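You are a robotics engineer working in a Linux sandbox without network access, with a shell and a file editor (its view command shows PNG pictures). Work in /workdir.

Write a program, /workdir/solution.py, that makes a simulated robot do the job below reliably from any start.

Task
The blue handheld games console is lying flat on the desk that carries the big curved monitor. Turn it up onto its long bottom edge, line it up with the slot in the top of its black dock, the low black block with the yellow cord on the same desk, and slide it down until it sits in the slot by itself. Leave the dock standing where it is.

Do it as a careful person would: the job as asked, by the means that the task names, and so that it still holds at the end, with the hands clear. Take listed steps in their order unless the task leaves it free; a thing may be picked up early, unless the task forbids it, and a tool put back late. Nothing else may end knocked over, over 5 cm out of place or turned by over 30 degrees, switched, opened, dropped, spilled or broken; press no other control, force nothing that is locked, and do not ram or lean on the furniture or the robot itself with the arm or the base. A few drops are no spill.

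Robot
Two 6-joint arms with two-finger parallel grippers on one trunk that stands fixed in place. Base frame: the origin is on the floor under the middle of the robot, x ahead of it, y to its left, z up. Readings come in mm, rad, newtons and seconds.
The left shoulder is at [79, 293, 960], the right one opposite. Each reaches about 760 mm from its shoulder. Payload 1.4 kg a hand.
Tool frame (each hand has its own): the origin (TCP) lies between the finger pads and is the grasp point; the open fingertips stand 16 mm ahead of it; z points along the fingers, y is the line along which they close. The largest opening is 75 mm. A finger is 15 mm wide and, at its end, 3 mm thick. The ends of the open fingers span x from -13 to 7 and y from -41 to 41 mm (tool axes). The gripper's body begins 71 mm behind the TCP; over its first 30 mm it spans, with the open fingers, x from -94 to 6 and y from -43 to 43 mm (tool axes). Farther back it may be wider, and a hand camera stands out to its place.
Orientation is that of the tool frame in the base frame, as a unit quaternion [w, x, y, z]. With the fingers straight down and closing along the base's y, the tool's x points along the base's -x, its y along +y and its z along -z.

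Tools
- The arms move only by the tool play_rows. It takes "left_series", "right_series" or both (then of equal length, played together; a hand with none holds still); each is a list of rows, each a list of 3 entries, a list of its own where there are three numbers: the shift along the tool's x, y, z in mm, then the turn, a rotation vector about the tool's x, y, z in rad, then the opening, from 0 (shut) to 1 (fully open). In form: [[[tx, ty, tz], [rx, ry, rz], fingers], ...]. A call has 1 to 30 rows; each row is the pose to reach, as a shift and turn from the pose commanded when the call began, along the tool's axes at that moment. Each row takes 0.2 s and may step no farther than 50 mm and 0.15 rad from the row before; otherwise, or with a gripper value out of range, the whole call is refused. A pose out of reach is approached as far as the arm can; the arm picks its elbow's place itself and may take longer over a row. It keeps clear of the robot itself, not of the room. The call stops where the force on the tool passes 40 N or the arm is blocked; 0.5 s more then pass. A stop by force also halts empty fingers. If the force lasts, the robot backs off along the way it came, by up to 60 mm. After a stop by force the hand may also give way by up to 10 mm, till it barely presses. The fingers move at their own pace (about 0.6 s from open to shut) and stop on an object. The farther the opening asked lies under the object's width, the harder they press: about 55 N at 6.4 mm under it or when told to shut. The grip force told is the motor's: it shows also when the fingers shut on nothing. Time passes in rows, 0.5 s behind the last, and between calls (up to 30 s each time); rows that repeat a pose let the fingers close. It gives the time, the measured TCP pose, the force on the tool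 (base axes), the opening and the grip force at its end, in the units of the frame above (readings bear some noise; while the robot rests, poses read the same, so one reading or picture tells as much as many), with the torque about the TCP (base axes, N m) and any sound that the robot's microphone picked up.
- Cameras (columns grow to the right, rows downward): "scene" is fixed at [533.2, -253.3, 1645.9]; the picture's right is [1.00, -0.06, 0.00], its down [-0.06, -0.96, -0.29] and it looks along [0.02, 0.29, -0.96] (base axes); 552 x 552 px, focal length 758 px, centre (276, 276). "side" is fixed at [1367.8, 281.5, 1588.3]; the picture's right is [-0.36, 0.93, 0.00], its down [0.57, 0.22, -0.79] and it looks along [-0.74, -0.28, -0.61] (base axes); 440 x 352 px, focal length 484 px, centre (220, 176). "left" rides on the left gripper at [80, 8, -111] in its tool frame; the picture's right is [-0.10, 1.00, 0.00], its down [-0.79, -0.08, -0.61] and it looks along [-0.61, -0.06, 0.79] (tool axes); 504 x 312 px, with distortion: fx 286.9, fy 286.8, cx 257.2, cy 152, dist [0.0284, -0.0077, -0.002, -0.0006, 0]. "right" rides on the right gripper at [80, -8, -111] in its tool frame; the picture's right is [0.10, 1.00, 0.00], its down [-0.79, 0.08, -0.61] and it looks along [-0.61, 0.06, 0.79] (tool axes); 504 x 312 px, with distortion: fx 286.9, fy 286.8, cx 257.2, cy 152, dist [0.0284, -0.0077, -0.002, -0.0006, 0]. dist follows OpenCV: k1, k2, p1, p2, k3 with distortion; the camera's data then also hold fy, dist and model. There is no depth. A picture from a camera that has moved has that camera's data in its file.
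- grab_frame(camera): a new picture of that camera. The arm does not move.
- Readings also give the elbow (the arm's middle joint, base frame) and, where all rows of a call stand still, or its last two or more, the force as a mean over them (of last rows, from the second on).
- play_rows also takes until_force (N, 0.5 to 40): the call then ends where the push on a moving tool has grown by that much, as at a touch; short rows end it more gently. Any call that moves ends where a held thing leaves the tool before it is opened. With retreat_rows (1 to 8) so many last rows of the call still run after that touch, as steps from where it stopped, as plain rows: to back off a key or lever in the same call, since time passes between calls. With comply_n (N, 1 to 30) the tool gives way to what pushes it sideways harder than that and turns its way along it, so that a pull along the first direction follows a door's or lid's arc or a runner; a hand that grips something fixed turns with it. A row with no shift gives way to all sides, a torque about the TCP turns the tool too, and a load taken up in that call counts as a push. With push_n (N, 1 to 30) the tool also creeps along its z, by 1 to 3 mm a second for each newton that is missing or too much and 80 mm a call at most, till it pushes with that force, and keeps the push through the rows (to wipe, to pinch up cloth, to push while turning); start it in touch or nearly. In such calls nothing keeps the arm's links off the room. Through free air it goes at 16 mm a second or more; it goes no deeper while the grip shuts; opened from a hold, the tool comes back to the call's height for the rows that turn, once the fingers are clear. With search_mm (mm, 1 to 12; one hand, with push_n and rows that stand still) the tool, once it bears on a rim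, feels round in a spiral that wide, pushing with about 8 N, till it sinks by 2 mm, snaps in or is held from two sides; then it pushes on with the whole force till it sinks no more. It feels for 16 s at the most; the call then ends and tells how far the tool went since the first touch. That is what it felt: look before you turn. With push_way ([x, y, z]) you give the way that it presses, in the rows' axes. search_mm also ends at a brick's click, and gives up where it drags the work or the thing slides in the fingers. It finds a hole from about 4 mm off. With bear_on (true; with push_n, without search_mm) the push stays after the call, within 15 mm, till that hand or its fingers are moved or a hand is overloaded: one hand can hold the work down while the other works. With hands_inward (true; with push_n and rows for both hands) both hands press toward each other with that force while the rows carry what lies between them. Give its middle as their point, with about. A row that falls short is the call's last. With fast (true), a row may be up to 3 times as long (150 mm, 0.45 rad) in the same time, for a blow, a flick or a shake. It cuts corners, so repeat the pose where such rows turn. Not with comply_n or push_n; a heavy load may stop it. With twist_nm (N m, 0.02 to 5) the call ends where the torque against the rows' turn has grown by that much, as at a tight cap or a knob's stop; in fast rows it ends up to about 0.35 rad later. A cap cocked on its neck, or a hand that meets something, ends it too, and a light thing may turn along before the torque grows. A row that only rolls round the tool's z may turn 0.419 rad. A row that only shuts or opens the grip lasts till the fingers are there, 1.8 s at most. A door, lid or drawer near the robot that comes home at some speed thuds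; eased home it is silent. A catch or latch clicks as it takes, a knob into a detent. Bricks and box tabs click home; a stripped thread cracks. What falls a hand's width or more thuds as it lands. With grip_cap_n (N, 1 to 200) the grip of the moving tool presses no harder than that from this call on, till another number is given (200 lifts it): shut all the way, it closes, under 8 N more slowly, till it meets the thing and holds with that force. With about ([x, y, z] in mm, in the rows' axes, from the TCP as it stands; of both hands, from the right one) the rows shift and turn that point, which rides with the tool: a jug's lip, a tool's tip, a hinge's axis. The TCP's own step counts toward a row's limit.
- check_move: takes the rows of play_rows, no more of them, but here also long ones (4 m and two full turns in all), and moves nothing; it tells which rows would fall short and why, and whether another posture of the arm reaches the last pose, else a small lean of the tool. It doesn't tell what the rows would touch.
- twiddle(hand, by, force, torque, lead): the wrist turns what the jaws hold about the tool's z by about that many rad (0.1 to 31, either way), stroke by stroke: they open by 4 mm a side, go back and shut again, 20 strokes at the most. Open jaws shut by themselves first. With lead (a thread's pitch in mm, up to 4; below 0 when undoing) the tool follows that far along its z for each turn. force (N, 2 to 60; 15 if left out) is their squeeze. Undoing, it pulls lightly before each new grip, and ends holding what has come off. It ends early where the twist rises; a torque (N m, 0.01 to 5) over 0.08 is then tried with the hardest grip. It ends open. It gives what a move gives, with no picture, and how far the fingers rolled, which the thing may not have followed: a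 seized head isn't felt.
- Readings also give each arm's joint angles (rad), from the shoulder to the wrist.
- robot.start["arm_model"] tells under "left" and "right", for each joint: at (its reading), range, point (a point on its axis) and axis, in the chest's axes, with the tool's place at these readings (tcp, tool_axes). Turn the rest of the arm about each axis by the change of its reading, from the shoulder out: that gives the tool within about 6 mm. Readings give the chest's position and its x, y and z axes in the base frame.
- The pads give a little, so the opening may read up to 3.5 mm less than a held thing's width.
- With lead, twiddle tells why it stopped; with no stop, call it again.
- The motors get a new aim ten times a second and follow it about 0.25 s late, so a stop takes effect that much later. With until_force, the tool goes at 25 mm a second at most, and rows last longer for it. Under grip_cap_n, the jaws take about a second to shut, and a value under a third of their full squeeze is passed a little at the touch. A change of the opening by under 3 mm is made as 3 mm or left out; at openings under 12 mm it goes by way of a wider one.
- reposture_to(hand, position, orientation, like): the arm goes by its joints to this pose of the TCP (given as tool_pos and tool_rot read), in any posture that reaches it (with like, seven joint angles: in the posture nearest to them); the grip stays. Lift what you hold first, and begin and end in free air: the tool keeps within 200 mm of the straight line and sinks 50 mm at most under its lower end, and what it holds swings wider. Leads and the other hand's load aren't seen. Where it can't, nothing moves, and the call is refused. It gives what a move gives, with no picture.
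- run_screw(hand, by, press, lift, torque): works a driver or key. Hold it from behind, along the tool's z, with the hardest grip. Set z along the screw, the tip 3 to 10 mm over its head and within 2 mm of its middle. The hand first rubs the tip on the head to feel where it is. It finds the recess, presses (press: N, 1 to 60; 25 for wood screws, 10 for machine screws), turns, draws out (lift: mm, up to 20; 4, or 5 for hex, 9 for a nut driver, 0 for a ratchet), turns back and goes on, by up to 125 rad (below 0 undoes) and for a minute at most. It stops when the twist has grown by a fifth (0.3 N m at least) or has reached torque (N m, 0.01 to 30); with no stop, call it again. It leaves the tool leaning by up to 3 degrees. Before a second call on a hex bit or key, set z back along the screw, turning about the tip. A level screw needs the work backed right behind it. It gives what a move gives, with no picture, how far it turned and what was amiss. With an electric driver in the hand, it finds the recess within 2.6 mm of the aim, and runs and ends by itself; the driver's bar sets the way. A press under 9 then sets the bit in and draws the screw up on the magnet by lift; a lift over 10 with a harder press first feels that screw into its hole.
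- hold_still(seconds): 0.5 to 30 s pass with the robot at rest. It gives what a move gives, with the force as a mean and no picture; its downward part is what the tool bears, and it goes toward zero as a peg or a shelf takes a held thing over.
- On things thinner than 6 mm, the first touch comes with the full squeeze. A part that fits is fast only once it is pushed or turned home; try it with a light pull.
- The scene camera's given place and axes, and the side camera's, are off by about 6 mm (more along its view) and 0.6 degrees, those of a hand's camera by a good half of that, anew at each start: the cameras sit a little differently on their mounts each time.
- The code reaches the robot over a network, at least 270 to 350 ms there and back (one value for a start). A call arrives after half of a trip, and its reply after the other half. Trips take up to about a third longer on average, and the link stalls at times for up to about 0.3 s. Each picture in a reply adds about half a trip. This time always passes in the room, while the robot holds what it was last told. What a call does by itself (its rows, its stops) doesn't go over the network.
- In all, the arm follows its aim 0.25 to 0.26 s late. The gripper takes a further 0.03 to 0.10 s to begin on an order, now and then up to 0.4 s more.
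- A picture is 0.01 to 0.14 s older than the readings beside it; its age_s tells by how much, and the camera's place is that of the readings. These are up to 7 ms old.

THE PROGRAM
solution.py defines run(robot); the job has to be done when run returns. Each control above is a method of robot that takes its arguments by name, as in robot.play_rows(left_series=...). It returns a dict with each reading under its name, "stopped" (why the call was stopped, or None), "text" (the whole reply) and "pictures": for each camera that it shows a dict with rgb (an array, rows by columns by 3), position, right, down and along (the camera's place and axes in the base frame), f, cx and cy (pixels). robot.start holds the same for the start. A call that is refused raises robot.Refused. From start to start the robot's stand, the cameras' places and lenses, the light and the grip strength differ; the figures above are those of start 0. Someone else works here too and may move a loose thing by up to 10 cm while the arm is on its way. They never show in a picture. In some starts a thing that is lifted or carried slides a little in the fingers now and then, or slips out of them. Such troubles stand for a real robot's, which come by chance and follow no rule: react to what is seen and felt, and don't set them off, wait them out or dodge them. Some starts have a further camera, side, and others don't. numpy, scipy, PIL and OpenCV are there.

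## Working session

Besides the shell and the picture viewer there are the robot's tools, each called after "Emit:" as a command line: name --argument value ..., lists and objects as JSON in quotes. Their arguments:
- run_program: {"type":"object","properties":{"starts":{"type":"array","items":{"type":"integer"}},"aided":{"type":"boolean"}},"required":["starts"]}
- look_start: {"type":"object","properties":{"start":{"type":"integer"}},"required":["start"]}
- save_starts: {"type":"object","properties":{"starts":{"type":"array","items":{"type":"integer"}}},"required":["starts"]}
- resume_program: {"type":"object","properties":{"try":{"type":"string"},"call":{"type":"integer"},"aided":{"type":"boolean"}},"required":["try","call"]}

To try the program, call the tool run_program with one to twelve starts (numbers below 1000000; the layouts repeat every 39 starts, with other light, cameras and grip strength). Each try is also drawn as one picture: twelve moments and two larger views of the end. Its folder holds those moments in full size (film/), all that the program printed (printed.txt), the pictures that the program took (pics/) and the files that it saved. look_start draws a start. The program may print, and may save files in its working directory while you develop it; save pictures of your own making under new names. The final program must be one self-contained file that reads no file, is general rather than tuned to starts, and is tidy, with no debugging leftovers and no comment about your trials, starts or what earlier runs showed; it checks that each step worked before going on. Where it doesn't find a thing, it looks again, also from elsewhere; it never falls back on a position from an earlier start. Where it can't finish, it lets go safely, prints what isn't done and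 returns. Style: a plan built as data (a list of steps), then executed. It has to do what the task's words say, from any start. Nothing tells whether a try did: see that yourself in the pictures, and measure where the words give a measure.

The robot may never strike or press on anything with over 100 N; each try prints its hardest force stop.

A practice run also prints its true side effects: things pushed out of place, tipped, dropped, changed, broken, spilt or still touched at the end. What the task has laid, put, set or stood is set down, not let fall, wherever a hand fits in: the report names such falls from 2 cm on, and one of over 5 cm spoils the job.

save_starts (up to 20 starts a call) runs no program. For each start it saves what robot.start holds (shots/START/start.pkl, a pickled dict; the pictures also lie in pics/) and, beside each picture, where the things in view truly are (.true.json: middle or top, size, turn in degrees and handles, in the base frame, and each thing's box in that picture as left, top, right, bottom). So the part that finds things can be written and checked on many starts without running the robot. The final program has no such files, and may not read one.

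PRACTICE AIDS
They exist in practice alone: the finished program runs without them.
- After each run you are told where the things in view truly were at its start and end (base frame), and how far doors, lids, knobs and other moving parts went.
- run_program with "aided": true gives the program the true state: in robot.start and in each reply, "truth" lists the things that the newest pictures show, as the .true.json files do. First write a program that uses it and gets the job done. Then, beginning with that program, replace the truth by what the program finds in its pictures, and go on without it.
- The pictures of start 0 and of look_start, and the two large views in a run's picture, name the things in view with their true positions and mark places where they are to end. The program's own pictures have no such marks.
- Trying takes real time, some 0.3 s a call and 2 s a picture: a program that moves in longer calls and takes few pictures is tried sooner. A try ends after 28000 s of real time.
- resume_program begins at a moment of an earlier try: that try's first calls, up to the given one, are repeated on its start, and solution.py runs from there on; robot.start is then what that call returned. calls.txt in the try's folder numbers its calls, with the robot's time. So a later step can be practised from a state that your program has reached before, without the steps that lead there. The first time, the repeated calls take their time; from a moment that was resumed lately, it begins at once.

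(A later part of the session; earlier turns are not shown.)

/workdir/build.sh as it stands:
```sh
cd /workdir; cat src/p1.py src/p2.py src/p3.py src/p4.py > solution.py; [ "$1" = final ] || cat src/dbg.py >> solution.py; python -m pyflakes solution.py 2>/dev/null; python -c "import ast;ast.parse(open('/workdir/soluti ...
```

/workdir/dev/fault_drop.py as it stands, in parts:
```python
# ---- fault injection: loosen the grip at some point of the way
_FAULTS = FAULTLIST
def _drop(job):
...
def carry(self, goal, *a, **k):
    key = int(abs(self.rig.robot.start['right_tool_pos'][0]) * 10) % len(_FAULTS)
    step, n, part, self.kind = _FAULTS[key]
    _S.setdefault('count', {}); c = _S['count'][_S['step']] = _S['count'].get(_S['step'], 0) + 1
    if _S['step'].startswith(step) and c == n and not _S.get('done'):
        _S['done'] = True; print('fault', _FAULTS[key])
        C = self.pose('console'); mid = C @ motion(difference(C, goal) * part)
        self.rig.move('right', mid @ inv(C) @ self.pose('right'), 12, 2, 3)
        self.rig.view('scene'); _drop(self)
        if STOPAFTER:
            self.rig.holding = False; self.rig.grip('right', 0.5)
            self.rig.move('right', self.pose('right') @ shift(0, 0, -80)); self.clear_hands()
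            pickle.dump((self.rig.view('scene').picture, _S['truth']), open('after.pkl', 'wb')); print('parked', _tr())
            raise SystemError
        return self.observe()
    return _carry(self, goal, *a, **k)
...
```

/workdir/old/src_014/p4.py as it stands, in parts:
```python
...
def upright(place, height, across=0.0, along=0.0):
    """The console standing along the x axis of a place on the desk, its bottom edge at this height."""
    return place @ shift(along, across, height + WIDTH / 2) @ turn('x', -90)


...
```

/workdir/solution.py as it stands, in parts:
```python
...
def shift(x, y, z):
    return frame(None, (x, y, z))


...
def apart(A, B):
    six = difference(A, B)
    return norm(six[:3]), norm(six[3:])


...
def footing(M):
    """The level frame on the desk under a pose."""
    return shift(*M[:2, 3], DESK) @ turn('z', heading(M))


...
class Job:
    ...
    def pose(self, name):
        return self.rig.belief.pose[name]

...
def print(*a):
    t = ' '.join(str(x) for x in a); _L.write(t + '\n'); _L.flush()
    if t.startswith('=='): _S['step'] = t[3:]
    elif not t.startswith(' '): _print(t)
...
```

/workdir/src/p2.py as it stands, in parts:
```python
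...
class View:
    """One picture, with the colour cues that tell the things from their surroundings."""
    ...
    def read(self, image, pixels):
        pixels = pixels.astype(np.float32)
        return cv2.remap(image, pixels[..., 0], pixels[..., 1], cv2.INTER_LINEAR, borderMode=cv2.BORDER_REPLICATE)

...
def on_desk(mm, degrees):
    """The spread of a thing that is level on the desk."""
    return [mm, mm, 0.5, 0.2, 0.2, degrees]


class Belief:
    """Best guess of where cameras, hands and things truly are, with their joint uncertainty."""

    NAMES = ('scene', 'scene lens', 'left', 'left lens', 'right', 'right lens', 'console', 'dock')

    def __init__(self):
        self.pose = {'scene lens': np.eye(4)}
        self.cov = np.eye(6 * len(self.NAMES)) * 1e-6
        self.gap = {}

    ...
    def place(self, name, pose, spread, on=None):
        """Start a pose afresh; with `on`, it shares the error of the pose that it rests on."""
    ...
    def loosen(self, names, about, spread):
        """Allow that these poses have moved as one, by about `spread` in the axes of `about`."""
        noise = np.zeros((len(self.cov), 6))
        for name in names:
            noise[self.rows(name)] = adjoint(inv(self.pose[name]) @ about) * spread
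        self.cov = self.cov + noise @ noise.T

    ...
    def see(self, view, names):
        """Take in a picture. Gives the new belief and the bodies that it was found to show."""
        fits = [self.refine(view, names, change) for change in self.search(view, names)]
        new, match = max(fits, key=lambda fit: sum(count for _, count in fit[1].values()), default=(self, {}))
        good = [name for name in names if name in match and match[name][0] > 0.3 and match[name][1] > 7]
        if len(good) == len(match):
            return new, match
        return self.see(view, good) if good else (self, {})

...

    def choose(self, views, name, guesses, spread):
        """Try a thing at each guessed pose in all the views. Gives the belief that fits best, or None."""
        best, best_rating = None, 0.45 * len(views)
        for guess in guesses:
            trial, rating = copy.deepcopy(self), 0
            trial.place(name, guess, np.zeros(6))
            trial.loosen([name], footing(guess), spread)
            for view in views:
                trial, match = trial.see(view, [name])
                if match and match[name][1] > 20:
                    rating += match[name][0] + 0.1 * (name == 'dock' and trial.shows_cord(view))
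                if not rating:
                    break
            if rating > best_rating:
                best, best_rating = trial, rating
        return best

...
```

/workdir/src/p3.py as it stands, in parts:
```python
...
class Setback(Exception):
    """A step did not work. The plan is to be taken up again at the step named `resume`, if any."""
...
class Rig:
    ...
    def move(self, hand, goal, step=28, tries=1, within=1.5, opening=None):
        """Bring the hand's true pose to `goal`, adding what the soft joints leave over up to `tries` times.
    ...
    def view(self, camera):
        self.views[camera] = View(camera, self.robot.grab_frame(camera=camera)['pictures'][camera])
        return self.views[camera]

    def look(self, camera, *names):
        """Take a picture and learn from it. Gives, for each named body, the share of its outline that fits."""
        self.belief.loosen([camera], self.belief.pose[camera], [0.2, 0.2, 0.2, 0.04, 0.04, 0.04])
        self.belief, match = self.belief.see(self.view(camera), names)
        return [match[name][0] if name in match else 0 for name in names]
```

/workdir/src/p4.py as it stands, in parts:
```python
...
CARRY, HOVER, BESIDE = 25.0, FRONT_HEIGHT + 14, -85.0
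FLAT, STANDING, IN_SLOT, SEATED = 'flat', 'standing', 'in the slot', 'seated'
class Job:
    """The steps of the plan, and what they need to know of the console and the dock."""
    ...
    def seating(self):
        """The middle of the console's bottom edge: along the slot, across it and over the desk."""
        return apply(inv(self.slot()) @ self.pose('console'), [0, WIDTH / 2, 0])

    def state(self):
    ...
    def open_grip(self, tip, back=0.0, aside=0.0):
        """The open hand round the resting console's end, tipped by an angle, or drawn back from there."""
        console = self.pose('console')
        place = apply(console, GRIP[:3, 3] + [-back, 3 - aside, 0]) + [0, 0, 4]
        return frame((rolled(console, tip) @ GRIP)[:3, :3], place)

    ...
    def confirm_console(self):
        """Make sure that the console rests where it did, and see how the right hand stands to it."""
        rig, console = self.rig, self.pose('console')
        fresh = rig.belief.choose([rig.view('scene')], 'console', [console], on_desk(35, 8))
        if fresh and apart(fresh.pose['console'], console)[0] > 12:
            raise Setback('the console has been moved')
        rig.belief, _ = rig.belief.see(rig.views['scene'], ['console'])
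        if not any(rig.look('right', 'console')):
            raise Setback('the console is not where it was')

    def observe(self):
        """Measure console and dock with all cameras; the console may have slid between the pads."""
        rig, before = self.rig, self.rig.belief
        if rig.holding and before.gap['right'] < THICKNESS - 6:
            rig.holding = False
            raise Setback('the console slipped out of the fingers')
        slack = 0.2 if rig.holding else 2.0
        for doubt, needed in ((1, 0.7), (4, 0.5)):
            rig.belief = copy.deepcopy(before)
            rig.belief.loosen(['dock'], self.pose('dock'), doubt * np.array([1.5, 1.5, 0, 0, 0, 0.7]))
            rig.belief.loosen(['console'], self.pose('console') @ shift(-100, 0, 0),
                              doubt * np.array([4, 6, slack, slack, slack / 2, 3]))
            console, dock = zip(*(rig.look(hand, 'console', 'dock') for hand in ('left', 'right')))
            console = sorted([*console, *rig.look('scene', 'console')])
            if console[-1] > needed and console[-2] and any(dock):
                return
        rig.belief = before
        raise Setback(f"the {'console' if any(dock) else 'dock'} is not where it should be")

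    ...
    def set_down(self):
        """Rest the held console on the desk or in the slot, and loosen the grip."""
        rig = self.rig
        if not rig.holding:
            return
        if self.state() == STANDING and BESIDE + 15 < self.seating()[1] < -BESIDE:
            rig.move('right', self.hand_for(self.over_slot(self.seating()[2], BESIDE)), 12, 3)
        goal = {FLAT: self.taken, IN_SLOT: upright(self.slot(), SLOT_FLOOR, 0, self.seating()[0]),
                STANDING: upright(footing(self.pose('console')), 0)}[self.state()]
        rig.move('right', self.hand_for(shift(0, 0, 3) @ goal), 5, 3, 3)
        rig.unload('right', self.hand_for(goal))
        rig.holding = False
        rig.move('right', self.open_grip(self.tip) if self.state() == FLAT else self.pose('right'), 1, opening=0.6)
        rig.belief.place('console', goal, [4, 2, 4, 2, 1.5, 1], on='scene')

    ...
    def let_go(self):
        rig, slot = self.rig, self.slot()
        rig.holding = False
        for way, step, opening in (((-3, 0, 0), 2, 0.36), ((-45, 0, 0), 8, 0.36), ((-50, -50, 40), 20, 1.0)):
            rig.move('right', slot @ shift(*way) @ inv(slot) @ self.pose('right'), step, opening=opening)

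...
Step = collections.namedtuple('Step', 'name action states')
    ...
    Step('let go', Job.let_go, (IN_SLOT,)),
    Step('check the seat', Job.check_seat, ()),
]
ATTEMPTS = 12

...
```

```bash
cd /workdir && awk '/== slide it down/{f=1} f' runs/025_start4/log.txt | cut -c1-255; echo; awk '/slipped out/{f=1} f' runs/025_start8/log.txt | cut -c1-255 | sed -n 1,62p
```

```text
== slide it down
   right at [525.  37. 829.] cmd [  1.6   0.4 -13.5] moved [  1.2   0.4 -13.1] off [-27.2   1.3 -34.1] [-0.6  7.4  0.5] F [-5.6, -4.1, -1.2] gap 17.8 q4 -0.11 t 97.0   
  #36 left  cons:0.92/40 dock:0.68/91 EST [-5.6 -0.5 88.8] ypr [ -0.1  -0.1 -90.1] grip [-3.8  0.9  0.2] [ 0.4 -3.6  0.2] TRUE [-4.9 -0.8 88. ] yaw 0 tilt 1 foot 42 dock [628.0, 85.0] 28.0
  #37 right cons:0.48/18 dock:0.66/48 EST [-5.7 -0.  89.1] ypr [ -0.2  -0.  -90.1] grip [-3.8  1.2  0.2] [ 0.4 -3.7  0.1] TRUE [-4.9 -0.8 88. ] yaw 0 tilt 1 foot 42 dock [628.0, 85.0] 28.0
  #38 scene cons:0.76/50 EST [-5.7 -0.  89.1] ypr [ -0.2  -0.  -90.1] grip [-3.7  1.2  0.2] [ 0.4 -3.7  0.2] TRUE [-4.9 -0.8 88. ] yaw 0 tilt 1 foot 42 dock [628.0, 85.0] 28.0
fault ('slide it d', 2, 0.5, 'd')
   right at [525.  37. 820.] cmd [ 1.8 -0.3 -7. ] moved [ 0.5  0.1 -8.4] off [-28.6   1.6 -35.5] [-0.7  7.6  0.5] F [-3.3, -3.7, -1.5] gap 17.8 q4 -0.13 t 100.4   
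FAULT drop at TRUE [-4.5  0.1 80. ] yaw 0 tilt 1 foot 33 dock [628.0, 85.0] 28.0
after 17.8 TRUE [-3.1  0.5 58. ] yaw 0 tilt 0 foot 12 dock [629.0, 86.0] 27.0
  #39 left  cons:0.32/16 dock:0.61/78 EST [-2.1 -0.2 67.9] ypr [  0.1   6.6 -89.8] grip [ -0.3 -10.4   0.3] [  0.3 -13.    0.2] TRUE [-3.1  0.5 58. ] yaw 0 tilt 0 foot 12 dock [629.0, 86.0] 27.0
  #40 right cons:0.32/19 dock:0.51/36 EST [-3.   0.6 68.4] ypr [  0.2   6.4 -90. ] grip [  1.5 -11.1  -0.4] [  0.3 -12.8   0.1] TRUE [-3.1  0.5 58. ] yaw 0 tilt 0 foot 12 dock [629.0, 86.0] 27.0
  #41 scene cons:0.59/22 EST [-2.5  0.2 67.5] ypr [ -0.2   6.4 -89.9] grip [  0.9 -11.9  -0.4] [  0.3 -12.7   0.1] TRUE [-3.1  0.5 58. ] yaw 0 tilt 0 foot 12 dock [629.0, 86.0] 27.0
  #42 left  cons:0.90/49 dock:0.66/81 EST [-4.2  0.1 58.7] ypr [  0.6  -0.8 -89.7] grip [  7.8 -35.2   0.4] [ 0.3 -6.4  0.1] TRUE [-3.1  0.5 58. ] yaw 0 tilt 0 foot 12 dock [629.0, 86.0] 27.0
  #43 right cons:0.93/55 dock:0.56/39 EST [-4.4  1.5 59.7] ypr [  0.   -0.5 -89.9] grip [  9.3 -33.5  -0.9] [ 0.1 -6.4 -0. ] TRUE [-3.1  0.5 58. ] yaw 0 tilt 0 foot 12 dock [629.0, 86.0] 27.0
  #44 scene cons:0.78/28 EST [-4.2  1.2 59.4] ypr [ -0.2  -0.4 -89.8] grip [  9.1 -33.5  -0.9] [ 0.1 -6.4 -0.1] TRUE [-3.1  0.5 58. ] yaw 0 tilt 0 foot 12 dock [629.0, 86.0] 27.0
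Could not slide it down: the console has slid in the fingers.
== set it down
   right at [537.  44. 834.] cmd [ 0.5 -1.5  2.2] moved [ 0.5 -1.6  0.7] off [-15.3   3.2 -23.7] [-0.   3.6  0.1] F [-2.0, -1.8, -0.7] gap 17.8 q4 -0.18 t 110.5   
   right at [535.  46. 832.] cmd [-15.3   3.4 -25.2] moved [-1.1  2.8 -2.1] off [-1.1  2.7 -0.6] [ 0.4 -0.1 -0.2] F [-2.1, -1.0, 0.7] gap 17.8 q4 -0.19 t 113.4   
   right at [536.  44. 832.] cmd [ 0.  0. -0.] moved [ 0.5 -1.5  0. ] off [-0.7  1.2 -0.6] [ 0.1 -0.3 -0.4] F [1.0, -0.2, -0.3] gap 44.8 q4 -0.19 t 114.9   
== check the seat
  #45 left  cons:0.90/47 dock:0.42/51 EST [-4.8  1.3 57.6] ypr [ -1.3  -1.8 -89.5] grip [ 11.  -36.5  -2.9] [-0.2 -4.9 -1. ] TRUE [-2.6 -1.  58. ] yaw 0 tilt 0 foot 12 dock [625.0, 90.0] 24.0
  #46 right cons:0.65/50 dock:0.45/31 EST [-4.9  1.8 58.3] ypr [ -0.7  -1.5 -90.2] grip [ 11.6 -35.4 -12.5] [ 1.3 -5.4  0.4] TRUE [-2.6 -1.  58. ] yaw 0 tilt 0 foot 12 dock [625.0, 90.0] 24.0
  #47 scene cons:0.47/17 EST [-4.8  1.8 58.2] ypr [ -0.8  -1.4 -90.2] grip [ 11.5 -35.3 -12.5] [ 1.2 -5.5  0.4] TRUE [-2.6 -1.  58. ] yaw 0 tilt 0 foot 12 dock [625.0, 90.0] 24.0
Done: the console sits in its dock.

Could not line it up with the slot: the console slipped out of the fingers.
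== set it down
== clear the hands
   right at [559.  21. 884.] cmd [0. 0. 0.] moved [0.  0.2 0.2] off [-2.5  1.  -3.7] [-0.3  0.3 -0.1] F [0.7, 0.0, -1.2] gap 45.1 q4 -0.05 t 85.6   
   right at [508.  -4. 937.] cmd [-63.1   1.3  49.2] moved [-56.8   1.3  53.9] off [3.7 1.  1. ] [-0.2 -0.7  0.3] F [4.0, 1.9, -0.7] gap 45.1 q4 -0.03 t 87.8   
   left at [331. 317. 926.] cmd [-77.4 197.6 -16. ] moved [-75.4 196.8 -12.6] off [ 1.6 -0.2 -6.2] [-0.1  0.3 -1.1] F [0.1, -0.1, -0.4] gap 0.0 q4 0.93 t 90.2   
   right at [ 399. -295.  873.] cmd [-233.1 -204.5  -64. ] moved [-233.1 -205.1  -63.9] off [3.7 0.5 0.9] [-0.2 -0.8  0. ] F [5.9, -0.6, -0.5] gap 75.0 q4 0.34 t 93.4   
== find the console and the dock
   left at [ 388.  190. 1004.] cmd [  -9.1 -142.6   76.7] moved [  -8.2 -139.6   78.4] off [0.9 3.  1.7] [-0.2 -0.   1.4] F [-4.4, 2.3, -2.9] gap 75.0 q4 1.04 t 95.9   
   right at [ 386. -185. 1014.] cmd [ 43.6 102.7 140.3] moved [ 40.8 103.4 141.3] off [-3.7  0.4  0.6] [ 0.5 -0.3  0.4] F [-6.0, -1.9, -5.0] gap 75.0 q4 1.04 t 98.1   
 find4 console None TRUE [-16.3 -62.7  46. ] yaw -2 tilt 0 foot 0 dock [628.0, 85.0] 28.0 cpu 6.6
   left at [418. 327. 944.] cmd [ 91.2 106.6 -61.9] moved [ 90.7 106.8 -60.5] off [0.4 3.1 3.3] [ 0.3 -0.1  0.9] F [-6.3, -2.4, -1.8] gap 75.0 q4 0.89 t 107.6   
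   right at [ 419. -324.  956.] cmd [ -37.5 -138.9  -61.4] moved [ -37.1 -138.6  -58.5] off [-2.2  1.1  3.9] [-0.3 -0.1 -0.4] F [-4.4, 1.8, 0.0] gap 75.0 q4 0.83 t 109.6   
 find5 console [646.4  27.3 766. ] 26 up 0.0 [0.49, 0.52, 0.82]  TRUE [-16.3 -62.7  46. ] yaw -2 tilt 0 foot 0 dock [628.0, 85.0] 28.0 cpu 2.8
 find6 dock [631.3  90.  720. ] 28 up 1.0 [0.74, 0.55, 0.77] EST [-16.3 -62.   46. ] ypr [ -1.5   0.  -90. ] grip [-252.9 -169.8 -210.6] [ -8.8  17.2 -10.5] TRUE [-16.3 -62.7  46. ] yaw -2 tilt 0 foot 0 dock [628.0, 85.0] 28.0 cpu 2.0
  #30 left  cons:0.94/29 dock:0.56/64 EST [-17.3 -62.4  45.9] ypr [ -1.6   0.2 -90.1] grip [-252.4 -168.  -211. ] [ -8.8  16.9 -10.6] TRUE [-16.3 -62.7  46. ] yaw -2 tilt 0 foot 0 dock [628.0, 85.0] 28.0
  #31 right cons:0.76/29 dock:0.81/20 EST [-17.3 -62.4  46. ] ypr [ -1.7   0.1 -90. ] grip [-252.4 -170.1 -208.9] [ -8.6  17.2 -10.5] TRUE [-16.3 -62.7  46. ] yaw -2 tilt 0 foot 0 dock [628.0, 85.0] 28.0
  #32 scene cons:0.48/45 EST [-16.7 -62.2  45.9] ypr [ -1.7   0.2 -90. ] grip [-253.  -170.5 -208.9] [ -8.5  17.2 -10.6] TRUE [-16.3 -62.7  46. ] yaw -2 tilt 0 foot 0 dock [628.0, 85.0] 28.0
   right at [ 404. -303.  865.] cmd [ -3.1  25.4 -89.3] moved [ -3.   25.4 -91.2] off [-2.2  1.   2. ] [ 0.1 -0.2  0.3] F [3.7, -1.8, 0.2] gap 75.0 q4 0.30 t 118.6   
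== watch the dock
   left at [497. 180. 945.] cmd [   0.5 -166.4    0.4] moved [   0.9 -166.1    1.6] off [0.6 2.9 3.3] [-0.5 -0.2  0.2] F [-0.6, 1.6, 0.0] gap 0.0 q4 0.80 t 120.7   
  #33 left  cons:0.93/48 EST [-16.8 -62.2  46. ] ypr [ -1.6   0.1 -90. ] grip [-256.5  -79.  -183.5] [-2.8 14.8 -3.1] TRUE [-16.3 -62.7  46. ] yaw -2 tilt 0 foot 0 dock [628.0, 85.0] 28.0
  #34 left  dock:0.65/99 EST [-16.8 -63.5  45.9] ypr [ -1.7   0.1 -90. ] grip [-256.5  -79.3 -183.9] [-2.9 14.9 -3.1] TRUE [-16.3 -62.7  46. ] yaw -2 tilt 0 foot 0 dock [628.0, 85.0] 28.0
  #35 left  dock:0.52/79 EST [16.7 63.6 45.9] ypr [178.3   0.1 -90. ] grip [-256.6  -79.1 -183.9] [-2.9 14.8 -3.1] TRUE [-16.3 -62.7  46. ] yaw -2 tilt 0 foot 0 dock [628.0, 85.0] 28.0
== approach
   right at [509. -47. 862.] cmd [216.6 177.9  -3.7] moved [213.4 176.6  -3. ] off [-5.6 -0.2  2.5] [0.1 0.2 0.5] F [-4.4, -2.5, 1.1] gap 75.0 q4 -0.06 t 125.2   
  #36 scene cons:0.49/25 EST [-60.1 -62.1  45.9] ypr [ -1.6   0.1 -90. ] grip [ -5.  -76.8  -1.4] [-0.1  0.3  0. ] TRUE [-16.3 -62.7  46. ] yaw -2 tilt 0 foot 0 dock [628.0, 85.0] 28.0
Could not approach: the console has been moved.
== set it down
== clear the hands
   right at [510. -46. 862.] cmd [0. 0. 0.] moved [1.2 0.1 0.7] off [-4.4 -0.   3.2] [0.2 0.1 0.5] F [-4.7, -2.4, 0.7] gap 75.0 q4 -0.06 t 127.0   
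   right at [465. -69. 916.] cmd [-56.3   1.2  56.8] moved [-51.2   0.6  53.2] off [ 0.7 -0.6 -0.4] [ 0.  -0.1  0.5] F [7.5, 4.1, -0.5] gap 75.0 q4 0.05 t 129.1   
   left at [332. 314. 919.] cmd [-82.1 198.4 -21.6] moved [-82.5 195.7 -25.3] off [ 0.3  0.3 -0.5] [-0.1  0.2  0.2] F [0.7, 0.2, -0.7] gap 0.0 q4 0.92 t 131.8   
   right at [ 403. -304.  869.] cmd [-162.7 -177.7  -48.5] moved [-164.5 -178.7  -46.1] off [-1.3 -1.3  1.8] [-0.1 -0.3 -0.4] F [-0.7, 0.3, 1.7] gap 75.0 q4 0.30 t 134.3   
== find the console and the dock
   left at [ 391.  188. 1004.] cmd [  -7.5 -140.4   83.8] moved [  -6.8 -139.1   85.4] off [0.7 1.3 1.6] [ 0.  -0.4  1.1] F [-7.0, 2.6, -2.8] gap 75.0 q4 1.05 t 136.8   
   right at [ 390. -191. 1005.] cmd [ 44.8 103.  137.6] moved [ 41.3 106.8 135.8] off [-3.6  3.7 -1.8] [ 0.5 -0.1  0.8] F [-6.6, -4.1, -4.9] gap 75.0 q4 1.00 t 139.0   
 find7 console None TRUE [-16.3 -62.7  46. ] yaw -2 tilt 0 foot 0 dock [628.0, 85.0] 28.0 cpu 6.2
   left at [421. 327. 944.] cmd [ 91.4 108.3 -61.8] moved [ 91.  108.8 -60.9] off [0.4 1.8 2.7] [ 0.4 -0.3  0.9] F [3.3, -0.6, 2.6] gap 75.0 q4 0.90 t 148.1   
   right at [ 426. -333.  950.] cmd [ -36.6 -141.9  -59.2] moved [ -35.1 -143.1  -56.4] off [-1.2  2.8  1.9] [-0.   0.5  0.2] F [-0.2, 0.7, 0.8] gap 75.0 q4 0.80 t 150.1   
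 find8 console [646.3  29.1 766. ] 26 up 0.0 [0.51, 0.48, 0.74]  TRUE [-16.3 -62.7  46. ] yaw -2 tilt 0 foot 0 dock [628.0, 85.0] 28.0 cpu 2.7
 find9 dock [631.   91.7 720. ] 28 up 1.0 [0.75, 0.56, 0.95] EST [-16.4 -62.1  46. ] ypr [ -1.6   0.  -90. ] grip [-247.9 -167.9 -219.2] [ -7.5  18.1 -11. ] TRUE [-16.3 -62.7  46. ] yaw -2 tilt 0 foot 0 dock [628.0, 85.0] 28.0 cpu 1.9
  #37 left  cons:0.91/28 dock:0.55/62 EST [-17.1 -62.5  46. ] ypr [ -1.7   0.2 -90.1] grip [-247.4 -166.4 -219.6] [ -7.6  17.9 -10.9] TRUE [-16.3 -62.7  46. ] yaw -2 tilt 0 foot 0 dock [628.0, 85.0] 28.0
  #38 right cons:0.74/28 dock:0.91/17 EST [-17.2 -62.3  46.1] ypr [ -1.6   0.1 -90.2] grip [-247.3 -167.  -219.1] [ -7.5  18.1 -10.8] TRUE [-16.3 -62.7  46. ] yaw -2 tilt 0 foot 0 dock [628.0, 85.0] 28.0
  #39 scene cons:0.49/46 EST [-16.5 -62.2  46. ] ypr [ -1.6   0.1 -90. ] grip [-247.9 -168.2 -218.8] [ -7.4  18.1 -11. ] TRUE [-16.3 -62.7  46. ] yaw -2 tilt 0 foot 0 dock [628.0, 85.0] 28.0
   right at [ 403. -308.  859.] cmd [ -8.6  34.1 -86.9] moved [ -8.4  33.1 -90.3] off [-0.9  1.8 -1.5] [0.4 0.6 0.7] F [4.5, -1.2, 0.4] gap 75.0 q4 0.27 t 158.9   
== watch the dock
   left at [496. 179. 946.] cmd [  -1.8 -165.6    0.7] moved [  -2.7 -165.9    2.2] off [-0.6  1.4  4. ] [-0.1 -0.4  0.1] F [-8.7, 2.4, -2.5] gap 0.0 q4 0.82 t 160.9   
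  #40 left  cons:0.92/49 EST [-16.7 -62.2  46. ] ypr [ -1.5   0.1 -90. ] grip [-257.1  -77.2 -185.7] [-2.8 14.9 -2.7] TRUE [-16.3 -62.7  46. ] yaw -2 tilt 0 foot 0 dock [628.0, 85.0] 28.0
  #41 left  dock:0.66/100 EST [-16.8 -63.5  45.9] ypr [ -1.7   0.1 -90.1] grip [-257.2  -77.4 -186. ] [-2.8 14.9 -2.7] TRUE [-16.3 -62.7  46. ] yaw -2 tilt 0 foot 0 dock [628.0, 85.0] 28.0
  #42 left  dock:0.54/82 EST [16.7 63.6 45.9] ypr [178.3   0.2 -90.1] grip [-257.2  -77.  -186. ] [-2.9 14.8 -2.7] TRUE [-16.3 -62.7  46. ] yaw -2 tilt 0 foot 0 dock [628.0, 85.0] 28.0
== approach
   right at [504. -48. 859.] cmd [217.1 180.2  -2. ] moved [211.2 181.2   0.3] off [-7.1  2.8  0.5] [0.4 0.6 0.6] F [-1.6, -2.9, 0.8] gap 75.0 q4 -0.11 t 165.2   
  #43 scene cons:0.47/27 EST [-46.7 -62.5  45.9] ypr [ -1.8   0.1 -90.1] grip [-21.  -78.4   0.2] [-0.   0.  -0.1] TRUE [-16.3 -62.7  46. ] yaw -2 tilt 0 foot 0 dock [628.0, 85.0] 28.0
Could not approach: the console has been moved.
== set it down
== clear the hands
   right at [504. -48. 860.] cmd [0. 0. 0.] moved [0.  0.1 0.1] off [-7.   2.9  0.6] [0.4 0.6 0.7] F [-2.7, -1.5, 0.1] gap 75.0 q4 -0.11 t 166.9   
   right at [462. -70. 913.] cmd [-56.4   1.6  56.7] moved [-48.3   0.8  53.5] off [ 1.1  2.  -2.6] [0.3 0.2 0.6] F [4.1, 1.0, -0.6] gap 75.0 q4 0.01 t 169.1   
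   left at [335. 313. 918.] cmd [-81.8 197.9 -23.8] moved [-80.5 193.9 -28.1] off [ 1.2 -2.8  0.3] [ 0.2 -0.2  0. ] F [4.9, -0.5, -0.2] gap 0.0 q4 0.92 t 171.5   
   right at [ 401. -307.  865.] cmd [-162.4 -181.4  -49.8] moved [-164.5 -180.9  -48.2] off [-1.2  2.8 -1.2] [-0.1  0.2  0.3] F [-3.4, 1.3, -1.8] gap 75.0 q4 0.28 t 174.1   
== find the console and the dock
```

```bash
cd /workdir && cat dev/dumps.py | head -40; python - <<'E'
p=open('src/p2.py').read()
old=p[p.index("    def choose(self"):p.index("            for view in views:\n                trial, match")]
new='''    def supposing(self, name, guess, spread):
        """A copy of this belief in which a thing rests near a guessed pose."""
        trial = copy.deepcopy(self)
        trial.place(name, guess, np.zeros(6))
        trial.loosen([name], footing(guess), spread)
        return trial

    def choose(self, views, name, guesses, spread):
        """Try a thing at each guessed pose in all the views. Gives the belief that fits best, or None."""
        best, best_rating = None, 0.45 * len(views)
        for guess in guesses:
            trial, rating = self.supposing(name, guess, spread), 0
'''
p=p.replace(old,new)
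open('src/p2.py','w').write(p)
E
sh build.sh final; cp solution.py dev/sol.py
cat > dev/t_moved.py <<'E'
import sys,glob,pickle,re,numpy as np
sys.path.insert(0,'/workdir/dev')
from sol import *
from multiprocessing import Pool
def load(f):
    d=pickle.load(open(f,'rb')); b=Belief(); b.pose,b.cov,b.gap=d['pose'],d['cov'],d['gap']; return d,b
def work(f):
    d,b=load(f); v=View('scene',d['pic']); out=[]
    import os
    # the belief before the 'choose' is that of the next see, or the last one with tight prior
    for dx,dy in((0,0),(15,0),(30,0),(-30,0),(0,20),(60,40),(-80,0),(0,-90)):
        c=shift(dx,dy,0)@b.pose['console']
        s=b.supposing('console',c,on_desk(1.5,0.5)); s.place('console',c,[1,1,1,.3,.3,.3],on='scene')
        _,m=s.see(v,['console']); n,r=s.supposing('console',c,on_desk(35,8)).see(v,['console'])
        out.append((round(apart(n.pose['console'],c)[0]),round(m.get('console',(0,0))[1]),round(r.get('console',(0,0))[1])))
    return f,out
fs=[]
for run in sorted(glob.glob('/workdir/runs/025_start*')+glob.glob('/workdir/runs/024_start*')):
    step='';k=0
    for l in open(run+'/log.txt'):
        if l.startswith('=='): step=l[3:].strip();k=0
        m=re.match(r'  #(\d+) scene',l)
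        if m and step=='approach':
            if k%2==0 and len([f for f in fs if run in f])<4: fs.append(f"{run}/see_{int(m.group(1)):03d}.pkl")
            k+=1
with Pool(8) as P:
    for f,o in P.map(work,fs): print(f[14:],*o)
E
nproc; OMP_NUM_THREADS=1 timeout 550 python dev/t_moved.py
```

```text
from t1 import *
import glob,t1
def dumps(run,cam=None,step=None):
    for f in sorted(glob.glob(f'/workdir/runs/{run}/see_*.pkl')):
        d=pickle.load(open(f,'rb'));d['id']=f.split('/')[-2][4:]+'#'+f[-7:-4]
        if (cam is None or d['cam'] in cam) and (step is None or d['step'].startswith(step)): yield d
def bel(d,after=False):
    b=Belief();b.pose=d['after'] if after else d['pose'];b.cov=d['cov'];b.gap=d['gap'];return b
if __name__=='__main__':
    # dumps.py cols scale run:n,n,n ...   (REFIT=1 refits with the present code)
    import os;ims=[]
    for a in sys.argv[3:]:
        run,ns=a.split(':')
        for n in ns.split(','):
            d=pickle.load(open(f'/workdir/runs/{run}/see_{int(n):03d}.pkl','rb'));v=View(d['cam'],d['pic']);b=bel(d,True)
            if os.environ.get('REFIT'): b,m=bel(d).see(v,d['names']);print(run,n,fm(m))
            im=draw(b,v,d['names'],2)
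            if d['cam']=='scene':
                c=(v.project(apply(inv(b.eye('scene')),b.pose['console'][:3,3]))*2).astype(int);im=cv2.copyMakeBorder(im,504,504,504,504,cv2.BORDER_CONSTANT);c=np.clip(c,0,1100);im=im[c[1]+192:c[1]+816,c[0]:c[0]+1008].copy()
            im=cv2.resize(im,None,fx=float(sys.argv[2])/2,fy=float(sys.argv[2])/2,interpolation=cv2.INTER_AREA);cv2.putText(im,f"{run} {n} {d['step']}",(4,14),0,.5,(0,255,0),1);ims.append(im)
    cv2.imwrite('/workdir/dev/a.jpg',mont(ims,int(sys.argv[1])))
2
024_start0/see_038.pkl (0, 113, 113) (15, 60, 113) (29, 54, 113) (30, 55, 113) (20, 0, 113) (71, 0, 113) (79, 35, 113) (88, 0, 113)
024_start0/see_041.pkl (0, 112, 112) (15, 61, 112) (29, 54, 112) (30, 55, 112) (20, 0, 112) (71, 0, 112) (79, 35, 112) (89, 0, 112)
024_start1/see_036.pkl (0, 60, 62) (15, 36, 62) (30, 33, 62) (30, 31, 62) (19, 0, 62) (71, 0, 63) (79, 0, 62) (89, 0, 62)
024_start1/see_039.pkl (0, 61, 61) (15, 37, 61) (29, 33, 61) (29, 32, 61) (19, 0, 61) (71, 0, 61) (79, 0, 61) (89, 0, 61)
024_start3/see_066.pkl (0, 74, 74) (15, 43, 74) (30, 39, 74) (30, 45, 74) (20, 0, 75) (71, 0, 75) (79, 25, 75) (89, 0, 75)
024_start3/see_069.pkl (0, 76, 76) (15, 43, 76) (30, 39, 76) (30, 45, 77) (20, 0, 77) (71, 0, 76) (79, 26, 77) (89, 0, 76)
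024_start8/see_088.pkl (0, 99, 100) (15, 54, 100) (30, 49, 100) (30, 49, 100) (20, 0, 100) (72, 0, 100) (79, 30, 100) (89, 0, 100)
024_start8/see_091.pkl (0, 101, 101) (15, 55, 101) (30, 49, 101) (30, 50, 101) (20, 0, 101) (72, 0, 101) (79, 31, 101) (89, 0, 101)
024_start9/see_042.pkl (1, 53, 54) (15, 31, 54) (30, 28, 54) (29, 29, 54) (19, 0, 53) (71, 0, 54) (78, 19, 54) (89, 0, 54)
024_start9/see_045.pkl (0, 57, 58) (15, 32, 57) (30, 29, 58) (30, 31, 58) (19, 0, 58) (71, 0, 58) (79, 20, 58) (89, 0, 58)
025_start0/see_004.pkl (0, 113, 113) (14, 61, 114) (29, 55, 113) (29, 56, 114) (19, 0, 114) (70, 0, 114) (78, 35, 114) (87, 0, 114)
025_start0/see_007.pkl (0, 112, 114) (14, 61, 114) (29, 56, 114) (29, 56, 114) (19, 0, 114) (70, 0, 114) (78, 36, 114) (88, 0, 114)
025_start1/see_004.pkl (0, 60, 61) (14, 36, 61) (29, 32, 61) (29, 32, 60) (19, 0, 61) (69, 0, 61) (77, 22, 60) (87, 0, 60)
025_start1/see_007.pkl (0, 62, 61) (14, 37, 61) (29, 32, 61) (29, 33, 62) (19, 0, 61) (69, 0, 61) (78, 22, 62) (87, 0, 62)
025_start10/see_004.pkl (1, 91, 92) (14, 53, 92) (29, 48, 92) (30, 50, 92) (19, 0, 92) (69, 0, 92) (78, 31, 92) (87, 0, 93)
025_start10/see_007.pkl (0, 94, 94) (14, 54, 95) (29, 48, 95) (30, 52, 94) (19, 0, 94) (70, 0, 95) (78, 32, 94) (88, 0, 94)
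025_start10/see_039.pkl (0, 54, 55) (15, 0, 54) (30, 0, 54) (29, 0, 54) (20, 0, 54) (7, 50, 49) (78, 0, 54) (88, 0, 54)
025_start10/see_042.pkl (0, 44, 45) (15, 0, 45) (30, 0, 45) (29, 0, 45) (20, 0, 45) (71, 41, 45) (78, 0, 45) (89, 0, 45)
025_start2/see_004.pkl (1, 59, 60) (14, 34, 60) (29, 31, 60) (30, 34, 60) (19, 0, 60) (69, 0, 60) (78, 24, 59) (87, 0, 60)
025_start2/see_007.pkl (0, 57, 58) (14, 34, 58) (29, 31, 58) (29, 32, 58) (20, 0, 58) (70, 0, 58) (78, 23, 57) (88, 0, 58)
025_start3/see_004.pkl (1, 73, 72) (13, 43, 72) (28, 38, 73) (30, 39, 72) (19, 0, 72) (68, 0, 73) (79, 28, 72) (87, 0, 72)
025_start3/see_007.pkl (1, 74, 75) (14, 43, 76) (29, 39, 76) (30, 40, 75) (19, 0, 76) (70, 0, 76) (78, 27, 74) (87, 0, 76)
025_start4/see_004.pkl (0, 109, 109) (15, 60, 109) (29, 54, 109) (29, 54, 109) (19, 0, 109) (70, 0, 109) (78, 35, 109) (87, 0, 109)
025_start4/see_007.pkl (0, 108, 108) (14, 60, 108) (29, 54, 108) (29, 54, 108) (19, 0, 108) (70, 0, 108) (78, 35, 108) (88, 0, 108)
025_start5/see_004.pkl (1, 68, 67) (14, 40, 68) (28, 36, 68) (30, 36, 69) (19, 0, 68) (69, 0, 68) (78, 25, 69) (87, 0, 68)
025_start5/see_007.pkl (0, 66, 66) (14, 40, 66) (29, 36, 66) (30, 36, 66) (20, 0, 66) (70, 0, 66) (78, 24, 66) (88, 0, 66)
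025_start7/see_004.pkl (1, 84, 84) (14, 50, 84) (28, 45, 85) (30, 45, 84) (20, 0, 84) (69, 0, 85) (78, 29, 83) (87, 0, 83)
025_start7/see_007.pkl (1, 89, 90) (14, 50, 89) (29, 45, 89) (30, 47, 89) (19, 0, 89) (70, 0, 89) (79, 32, 89) (88, 0, 89)
025_start8/see_004.pkl (0, 104, 104) (15, 57, 104) (29, 51, 103) (29, 51, 103) (19, 0, 104) (70, 0, 104) (78, 33, 104) (87, 0, 104)
025_start8/see_007.pkl (0, 104, 104) (15, 57, 104) (29, 51, 104) (29, 51, 104) (19, 0, 104) (70, 0, 104) (78, 33, 104) (88, 0, 104)
025_start8/see_036.pkl (42, 25, 25) (7, 0, 26) (56, 0, 26) (17, 0, 25) (49, 0, 25) (0, 0, 0) (41, 0, 25) (80, 0, 25)
025_start8/see_043.pkl (29, 26, 27) (46, 0, 26) (60, 0, 26) (25, 0, 26) (42, 0, 26) (0, 0, 0) (41, 0, 27) (80, 0, 27)
025_start9/see_004.pkl (0, 53, 54) (15, 34, 54) (29, 31, 54) (29, 30, 54) (19, 0, 54) (69, 0, 55) (77, 20, 54) (87, 0, 54)
025_start9/see_007.pkl (0, 60, 60) (14, 35, 60) (29, 32, 59) (29, 31, 60) (19, 0, 60) (70, 0, 59) (78, 22, 60) (88, 0, 60)
```

```bash
cd /workdir && python - <<'E'
p=open('src/p4.py').read()
old=p[p.index("        rig, console = self.rig, self.pose('console')\n        fresh ="):p.index("        if not any(rig.look('right', 'console')):\n            raise Setback('the console is not where it was')\n\n    def observe")]
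new='''        rig, console, view = self.rig, self.pose('console'), self.rig.view('scene')
        moved, there = rig.belief.supposing('console', console, on_desk(35, 8)).see(view, ['console'])
        stayed, here = rig.belief.see(view, ['console'])
        if apart(moved.pose['console'], console)[0] > 12 and matched(there) > max(1.3 * matched(here), 20):
            raise Setback('the console has been moved')
        rig.belief = stayed
'''
p=p.replace(old,new)
old=p[p.index("        rig.holding = False\n        rig.move('right', self.open_grip(self.tip) if"):p.index("        rig.belief.place('console', goal, [4, 2, 4")]
new='''        if state == IN_SLOT:
            self.let_go()
        else:
            rig.holding = False
            rig.move('right', self.open_grip(self.tip) if state == FLAT else self.pose('right'), 1, opening=0.6)
'''
p=p.replace(old,new)
p=p.replace('''        if self.state() == STANDING and BESIDE + 15 < self.seating()[1] < -BESIDE:''','''        state = self.state()
        if state == STANDING and BESIDE + 15 < self.seating()[1] < -BESIDE:''')
p=p.replace("STANDING: upright(footing(self.pose('console')), 0)}[self.state()]","STANDING: upright(footing(self.pose('console')), 0)}[state]")
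open('src/p4.py','w').write(p)

p=open('src/p2.py').read()
p=p.replace('''class Belief:
''','''def matched(match):
    """The number of outline points that a fit has matched, over all its bodies."""
    return sum(count for _, count in match.values())


class Belief:
''')
p=p.replace("key=lambda fit: sum(count for _, count in fit[1].values()), default","key=lambda fit: matched(fit[1]), default")
p=p.replace("if match and match[name][1] > 20:","if matched(match) > 20:")
open('src/p2.py','w').write(p)
E
sed -n '/def set_down/,/def find_things/p' src/p4.py
```

```text
    def set_down(self):
        """Rest the held console on the desk or in the slot, and loosen the grip."""
        rig = self.rig
        if not rig.holding:
            return
        state = self.state()
        if state == STANDING and BESIDE + 15 < self.seating()[1] < -BESIDE:
            rig.move('right', self.hand_for(self.over_slot(self.seating()[2], BESIDE)), 12, 3)
        goal = {FLAT: self.taken, IN_SLOT: upright(self.slot(), SLOT_FLOOR, 0, self.seating()[0]),
                STANDING: upright(footing(self.pose('console')), 0)}[state]
        rig.move('right', self.hand_for(shift(0, 0, 3) @ goal), 5, 3, 3)
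        rig.unload('right', self.hand_for(goal))
        if state == IN_SLOT:
            self.let_go()
        else:
            rig.holding = False
            rig.move('right', self.open_grip(self.tip) if state == FLAT else self.pose('right'), 1, opening=0.6)
        rig.belief.place('console', goal, [4, 2, 4, 2, 1.5, 1], on='scene')

    def clear_hands(self):
        """Draw the right hand back from the console, if it is near it, and park both hands."""
        rig = self.rig
        if 'console' in rig.belief.pose and apart(self.pose('right'), self.pose('console'))[0] < 0.8 * LENGTH:
            rig.grip('right', max(rig.opening['right'], 0.6))
            rig.move('right', self.pose('right') @ shift(0, 0, -80), 12)
        rig.move('left', PARKED['left'], opening=0.0)
        rig.move('right', PARKED['right'], opening=1.0)
        rig.command = dict(rig.reading)

    def find_things(self):
```

```bash
cd /workdir && python - <<'E'
p=open('src/p4.py').read()
p=p.replace("""    Step('check the seat', Job.check_seat, ()),
""","""    Step('check the seat', Job.check_seat, ()),
    Step('withdraw the hands', Job.clear_hands, ()),
""")
open('src/p4.py','w').write(p)
E
sh build.sh; sed "s/FAULTLIST/[('line',2,1.0,'d'),('slide it d',1,0.5,'d'),('line',2,0.5,'d'),('slide it d',3,0.5,'d'),('line',1,0.5,'d'),('line',2,1.0,'d'),('slide it d',2,0.5,'d')]/; s/STOPAFTER/False/" dev/fault_drop.py >> solution.py
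```

```text
(no output)
```

Emit:
run_program --starts '[0,1,2,3,4,8,9]' --aided true

```text
start 0: the program ran to its end; ended at 116 s after 94 calls; force stops 0; side effects: none; picture: runs/026_start0/film.png
truly, at the start (base frame, mm): handheld console middle [640.0, -166.0, 729.0], turned 0.0 degrees; console dock slot top [628.0, 85.0, 732.0], turned 28.0 degrees; console dock middle [628.0, 85.0, 770.0], turned 28.0 degrees; curved monitor power button middle [719.0, -11.0, 901.0], slid to -0.0 (shut 0.0, open 2.0)
truly, at the end (base frame, mm): handheld console middle [624.0, 83.0, 778.0], turned 29.0 degrees; console dock slot top [631.0, 86.0, 732.0], turned 28.0 degrees; console dock middle [631.0, 86.0, 770.0], turned 28.0 degrees; curved monitor power button middle [719.0, -11.0, 901.0], slid to -0.0 (shut 0.0, open 2.0)
truly, parts that move: curved monitor power button slides from 0 (shut) to 2 (open) mm: -0 at the start, -0 to -0 on the way, -0 at the end
fault ('slide it d', 3, 0.5, 'd')
FAULT drop at TRUE [-6.2  1.1 65. ] yaw 0 tilt 1 foot 17 dock [628.0, 85.0] 28.0
after 17.8 TRUE [-7.1  1.5 59. ] yaw -1 tilt 0 foot 12 dock [630.0, 86.0] 28.0
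Could not slide it down: the console has slid in the fingers.
Done: the console sits in its dock.

start 1: the program ran to its end; ended at 155 s after 122 calls; force stops 0; side effects: none; picture: runs/026_start1/film.png
truly, at the start (base frame, mm): handheld console middle [640.0, -66.0, 729.0], turned 0.0 degrees; console dock slot top [628.0, 185.0, 732.0], turned 28.0 degrees; console dock middle [628.0, 185.0, 770.0], turned 28.0 degrees
truly, at the end (base frame, mm): handheld console middle [641.0, 193.0, 778.0], turned 28.0 degrees; console dock slot top [628.0, 185.0, 732.0], turned 27.0 degrees; console dock middle [628.0, 185.0, 770.0], turned 27.0 degrees; curved monitor power button middle [719.0, 89.0, 901.0], slid to -0.0 (shut 0.0, open 2.0)
truly, parts that move: curved monitor power button slides from 0 (shut) to 2 (open) mm: -0 at the start, -0 to -0 on the way, -0 at the end
fault ('slide it d', 1, 0.5, 'd')
FAULT drop at TRUE [-6.7  0.2 99. ] yaw 0 tilt 1 foot 52 dock [628.0, 185.0] 28.0
after 0.0 TRUE [15.2  1.2 58. ] yaw 1 tilt 0 foot 12 dock [628.0, 185.0] 27.0
Could not slide it down: the console slipped out of the fingers.
Could not find the console and the dock: the console is not to be seen.
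Done: the console sits in its dock.

start 2: the program ran to its end; ended at 137 s after 123 calls; force stops 0; side effects: none; picture: runs/026_start2/film.png
truly, at the start (base frame, mm): handheld console middle [590.0, -116.0, 729.0], turned 0.0 degrees; console dock slot top [578.0, 135.0, 732.0], turned 28.0 degrees; console dock middle [578.0, 135.0, 770.0], turned 28.0 degrees; curved monitor power button middle [669.0, 39.0, 901.0], slid to -0.0 (shut 0.0, open 2.0)
truly, at the end (base frame, mm): handheld console middle [574.0, 136.0, 778.0], turned 27.0 degrees; console dock slot top [578.0, 136.0, 732.0], turned 28.0 degrees; console dock middle [578.0, 136.0, 770.0], turned 28.0 degrees; curved monitor power button middle [669.0, 39.0, 901.0], slid to -0.0 (shut 0.0, open 2.0)
truly, parts that move: curved monitor power button slides from 0 (shut) to 2 (open) mm: -0 at the start, -0 to -0 on the way, -0 at the end
fault ('slide it d', 2, 0.5, 'd')
FAULT drop at TRUE [-9.8  0.7 83. ] yaw 0 tilt 1 foot 36 dock [578.0, 135.0] 28.0
after 17.5 TRUE [-16.5   3.1  58. ] yaw -2 tilt 0 foot 12 dock [578.0, 135.0] 28.0
Could not slide it down: the console has slid in the fingers.
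Done: the console sits in its dock.

start 3: the program ran to its end; ended at 118 s after 92 calls; force stops 0; side effects: none; picture: runs/026_start3/film.png
truly, at the start (base frame, mm): handheld console middle [640.0, -116.0, 729.0], turned 0.0 degrees; console dock slot top [628.0, 135.0, 732.0], turned 28.0 degrees; console dock middle [628.0, 135.0, 770.0], turned 28.0 degrees; curved monitor power button middle [719.0, 39.0, 901.0], slid to -0.0 (shut 0.0, open 2.0)
truly, at the end (base frame, mm): handheld console middle [623.0, 134.0, 778.0], turned 30.0 degrees; console dock slot top [629.0, 135.0, 732.0], turned 28.0 degrees; console dock middle [629.0, 135.0, 770.0], turned 28.0 degrees
truly, parts that move: curved monitor power button slides from 0 (shut) to 2 (open) mm: -0 at the start, -0 to -0 on the way, -0 at the end
fault ('line', 2, 0.5, 'd')
FAULT drop at TRUE [ -9.5  -5.1 105. ] yaw 0 tilt 1 foot 58 dock [628.0, 135.0] 28.0
after 0.0 TRUE [-5.8  1.9 58. ] yaw 2 tilt 0 foot 12 dock [629.0, 135.0] 28.0
Could not line it up with the slot: the console slipped out of the fingers.
Done: the console sits in its dock.

start 4: the program ran to its end; ended at 127 s after 102 calls; force stops 0; side effects: none; picture: runs/026_start4/film.png
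truly, at the start (base frame, mm): handheld console middle [640.0, -166.0, 729.0], turned 0.0 degrees; console dock slot top [628.0, 85.0, 732.0], turned 28.0 degrees; console dock middle [628.0, 85.0, 770.0], turned 28.0 degrees
truly, at the end (base frame, mm): handheld console middle [623.0, 83.0, 778.0], turned 28.0 degrees; console dock slot top [631.0, 87.0, 732.0], turned 28.0 degrees; console dock middle [631.0, 87.0, 770.0], turned 28.0 degrees; curved monitor power button middle [719.0, -11.0, 901.0], slid to -0.0 (shut 0.0, open 2.0)
truly, parts that move: curved monitor power button slides from 0 (shut) to 2 (open) mm: -0 at the start, -0 to -0 on the way, -0 at the end
fault ('slide it d', 2, 0.5, 'd')
FAULT drop at TRUE [-4.9  1.5 73. ] yaw 0 tilt 1 foot 26 dock [628.0, 85.0] 28.0
after 17.8 TRUE [-9.4  1.6 58. ] yaw -1 tilt 0 foot 12 dock [631.0, 87.0] 28.0
Could not slide it down: the console has slid in the fingers.
Done: the console sits in its dock.

start 8: the program ran to its end; ended at 160 s after 146 calls; force stops 0; side effects: none; picture: runs/026_start8/film.png
truly, at the start (base frame, mm): handheld console middle [640.0, -166.0, 729.0], turned 0.0 degrees; console dock slot top [628.0, 85.0, 732.0], turned 28.0 degrees; console dock middle [628.0, 85.0, 770.0], turned 28.0 degrees
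truly, at the end (base frame, mm): handheld console middle [622.0, 85.0, 778.0], turned 29.0 degrees; console dock slot top [627.0, 85.0, 732.0], turned 28.0 degrees; console dock middle [627.0, 85.0, 770.0], turned 28.0 degrees; curved monitor power button middle [719.0, -11.0, 901.0], slid to -0.0 (shut 0.0, open 2.0)
truly, parts that move: curved monitor power button slides from 0 (shut) to 2 (open) mm: -0 at the start, -0 to -0 on the way, -0 at the end
fault ('line', 1, 0.5, 'd')
FAULT drop at TRUE [ -7.5 -33.4 105. ] yaw 0 tilt 1 foot 58 dock [628.0, 85.0] 28.0
after 17.9 TRUE [  0.9 -36.7  87. ] yaw 0 tilt 2 foot 40 dock [627.0, 85.0] 28.0
Could not line it up with the slot: the console has slid in the fingers.
Done: the console sits in its dock.

start 9: the program ran to its end; ended at 139 s after 102 calls; force stops 0; side effects: none; picture: runs/026_start9/film.png
truly, at the start (base frame, mm): handheld console middle [640.0, -66.0, 729.0], turned 0.0 degrees; console dock slot top [628.0, 185.0, 732.0], turned 28.0 degrees; console dock middle [628.0, 185.0, 770.0], turned 28.0 degrees; curved monitor power button middle [719.0, 89.0, 901.0], slid to -0.0 (shut 0.0, open 2.0)
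truly, at the end (base frame, mm): handheld console middle [627.0, 182.0, 778.0], turned 26.0 degrees; console dock slot top [628.0, 185.0, 732.0], turned 28.0 degrees; console dock middle [628.0, 185.0, 770.0], turned 28.0 degrees
truly, parts that move: curved monitor power button slides from 0 (shut) to 2 (open) mm: -0 at the start, -0 to -0 on the way, -0 at the end
fault ('line', 2, 1.0, 'd')
FAULT drop at TRUE [-3.6 -2.6 99. ] yaw 0 tilt 1 foot 52 dock [628.0, 185.0] 28.0
after 0.0 TRUE [-2.3 -2.2 58. ] yaw -2 tilt 0 foot 12 dock [628.0, 185.0] 28.0
Could not line it up with the slot: the console slipped out of the fingers.
Could not find the console and the dock: the dock is not to be seen.
Done: the console sits in its dock.
```

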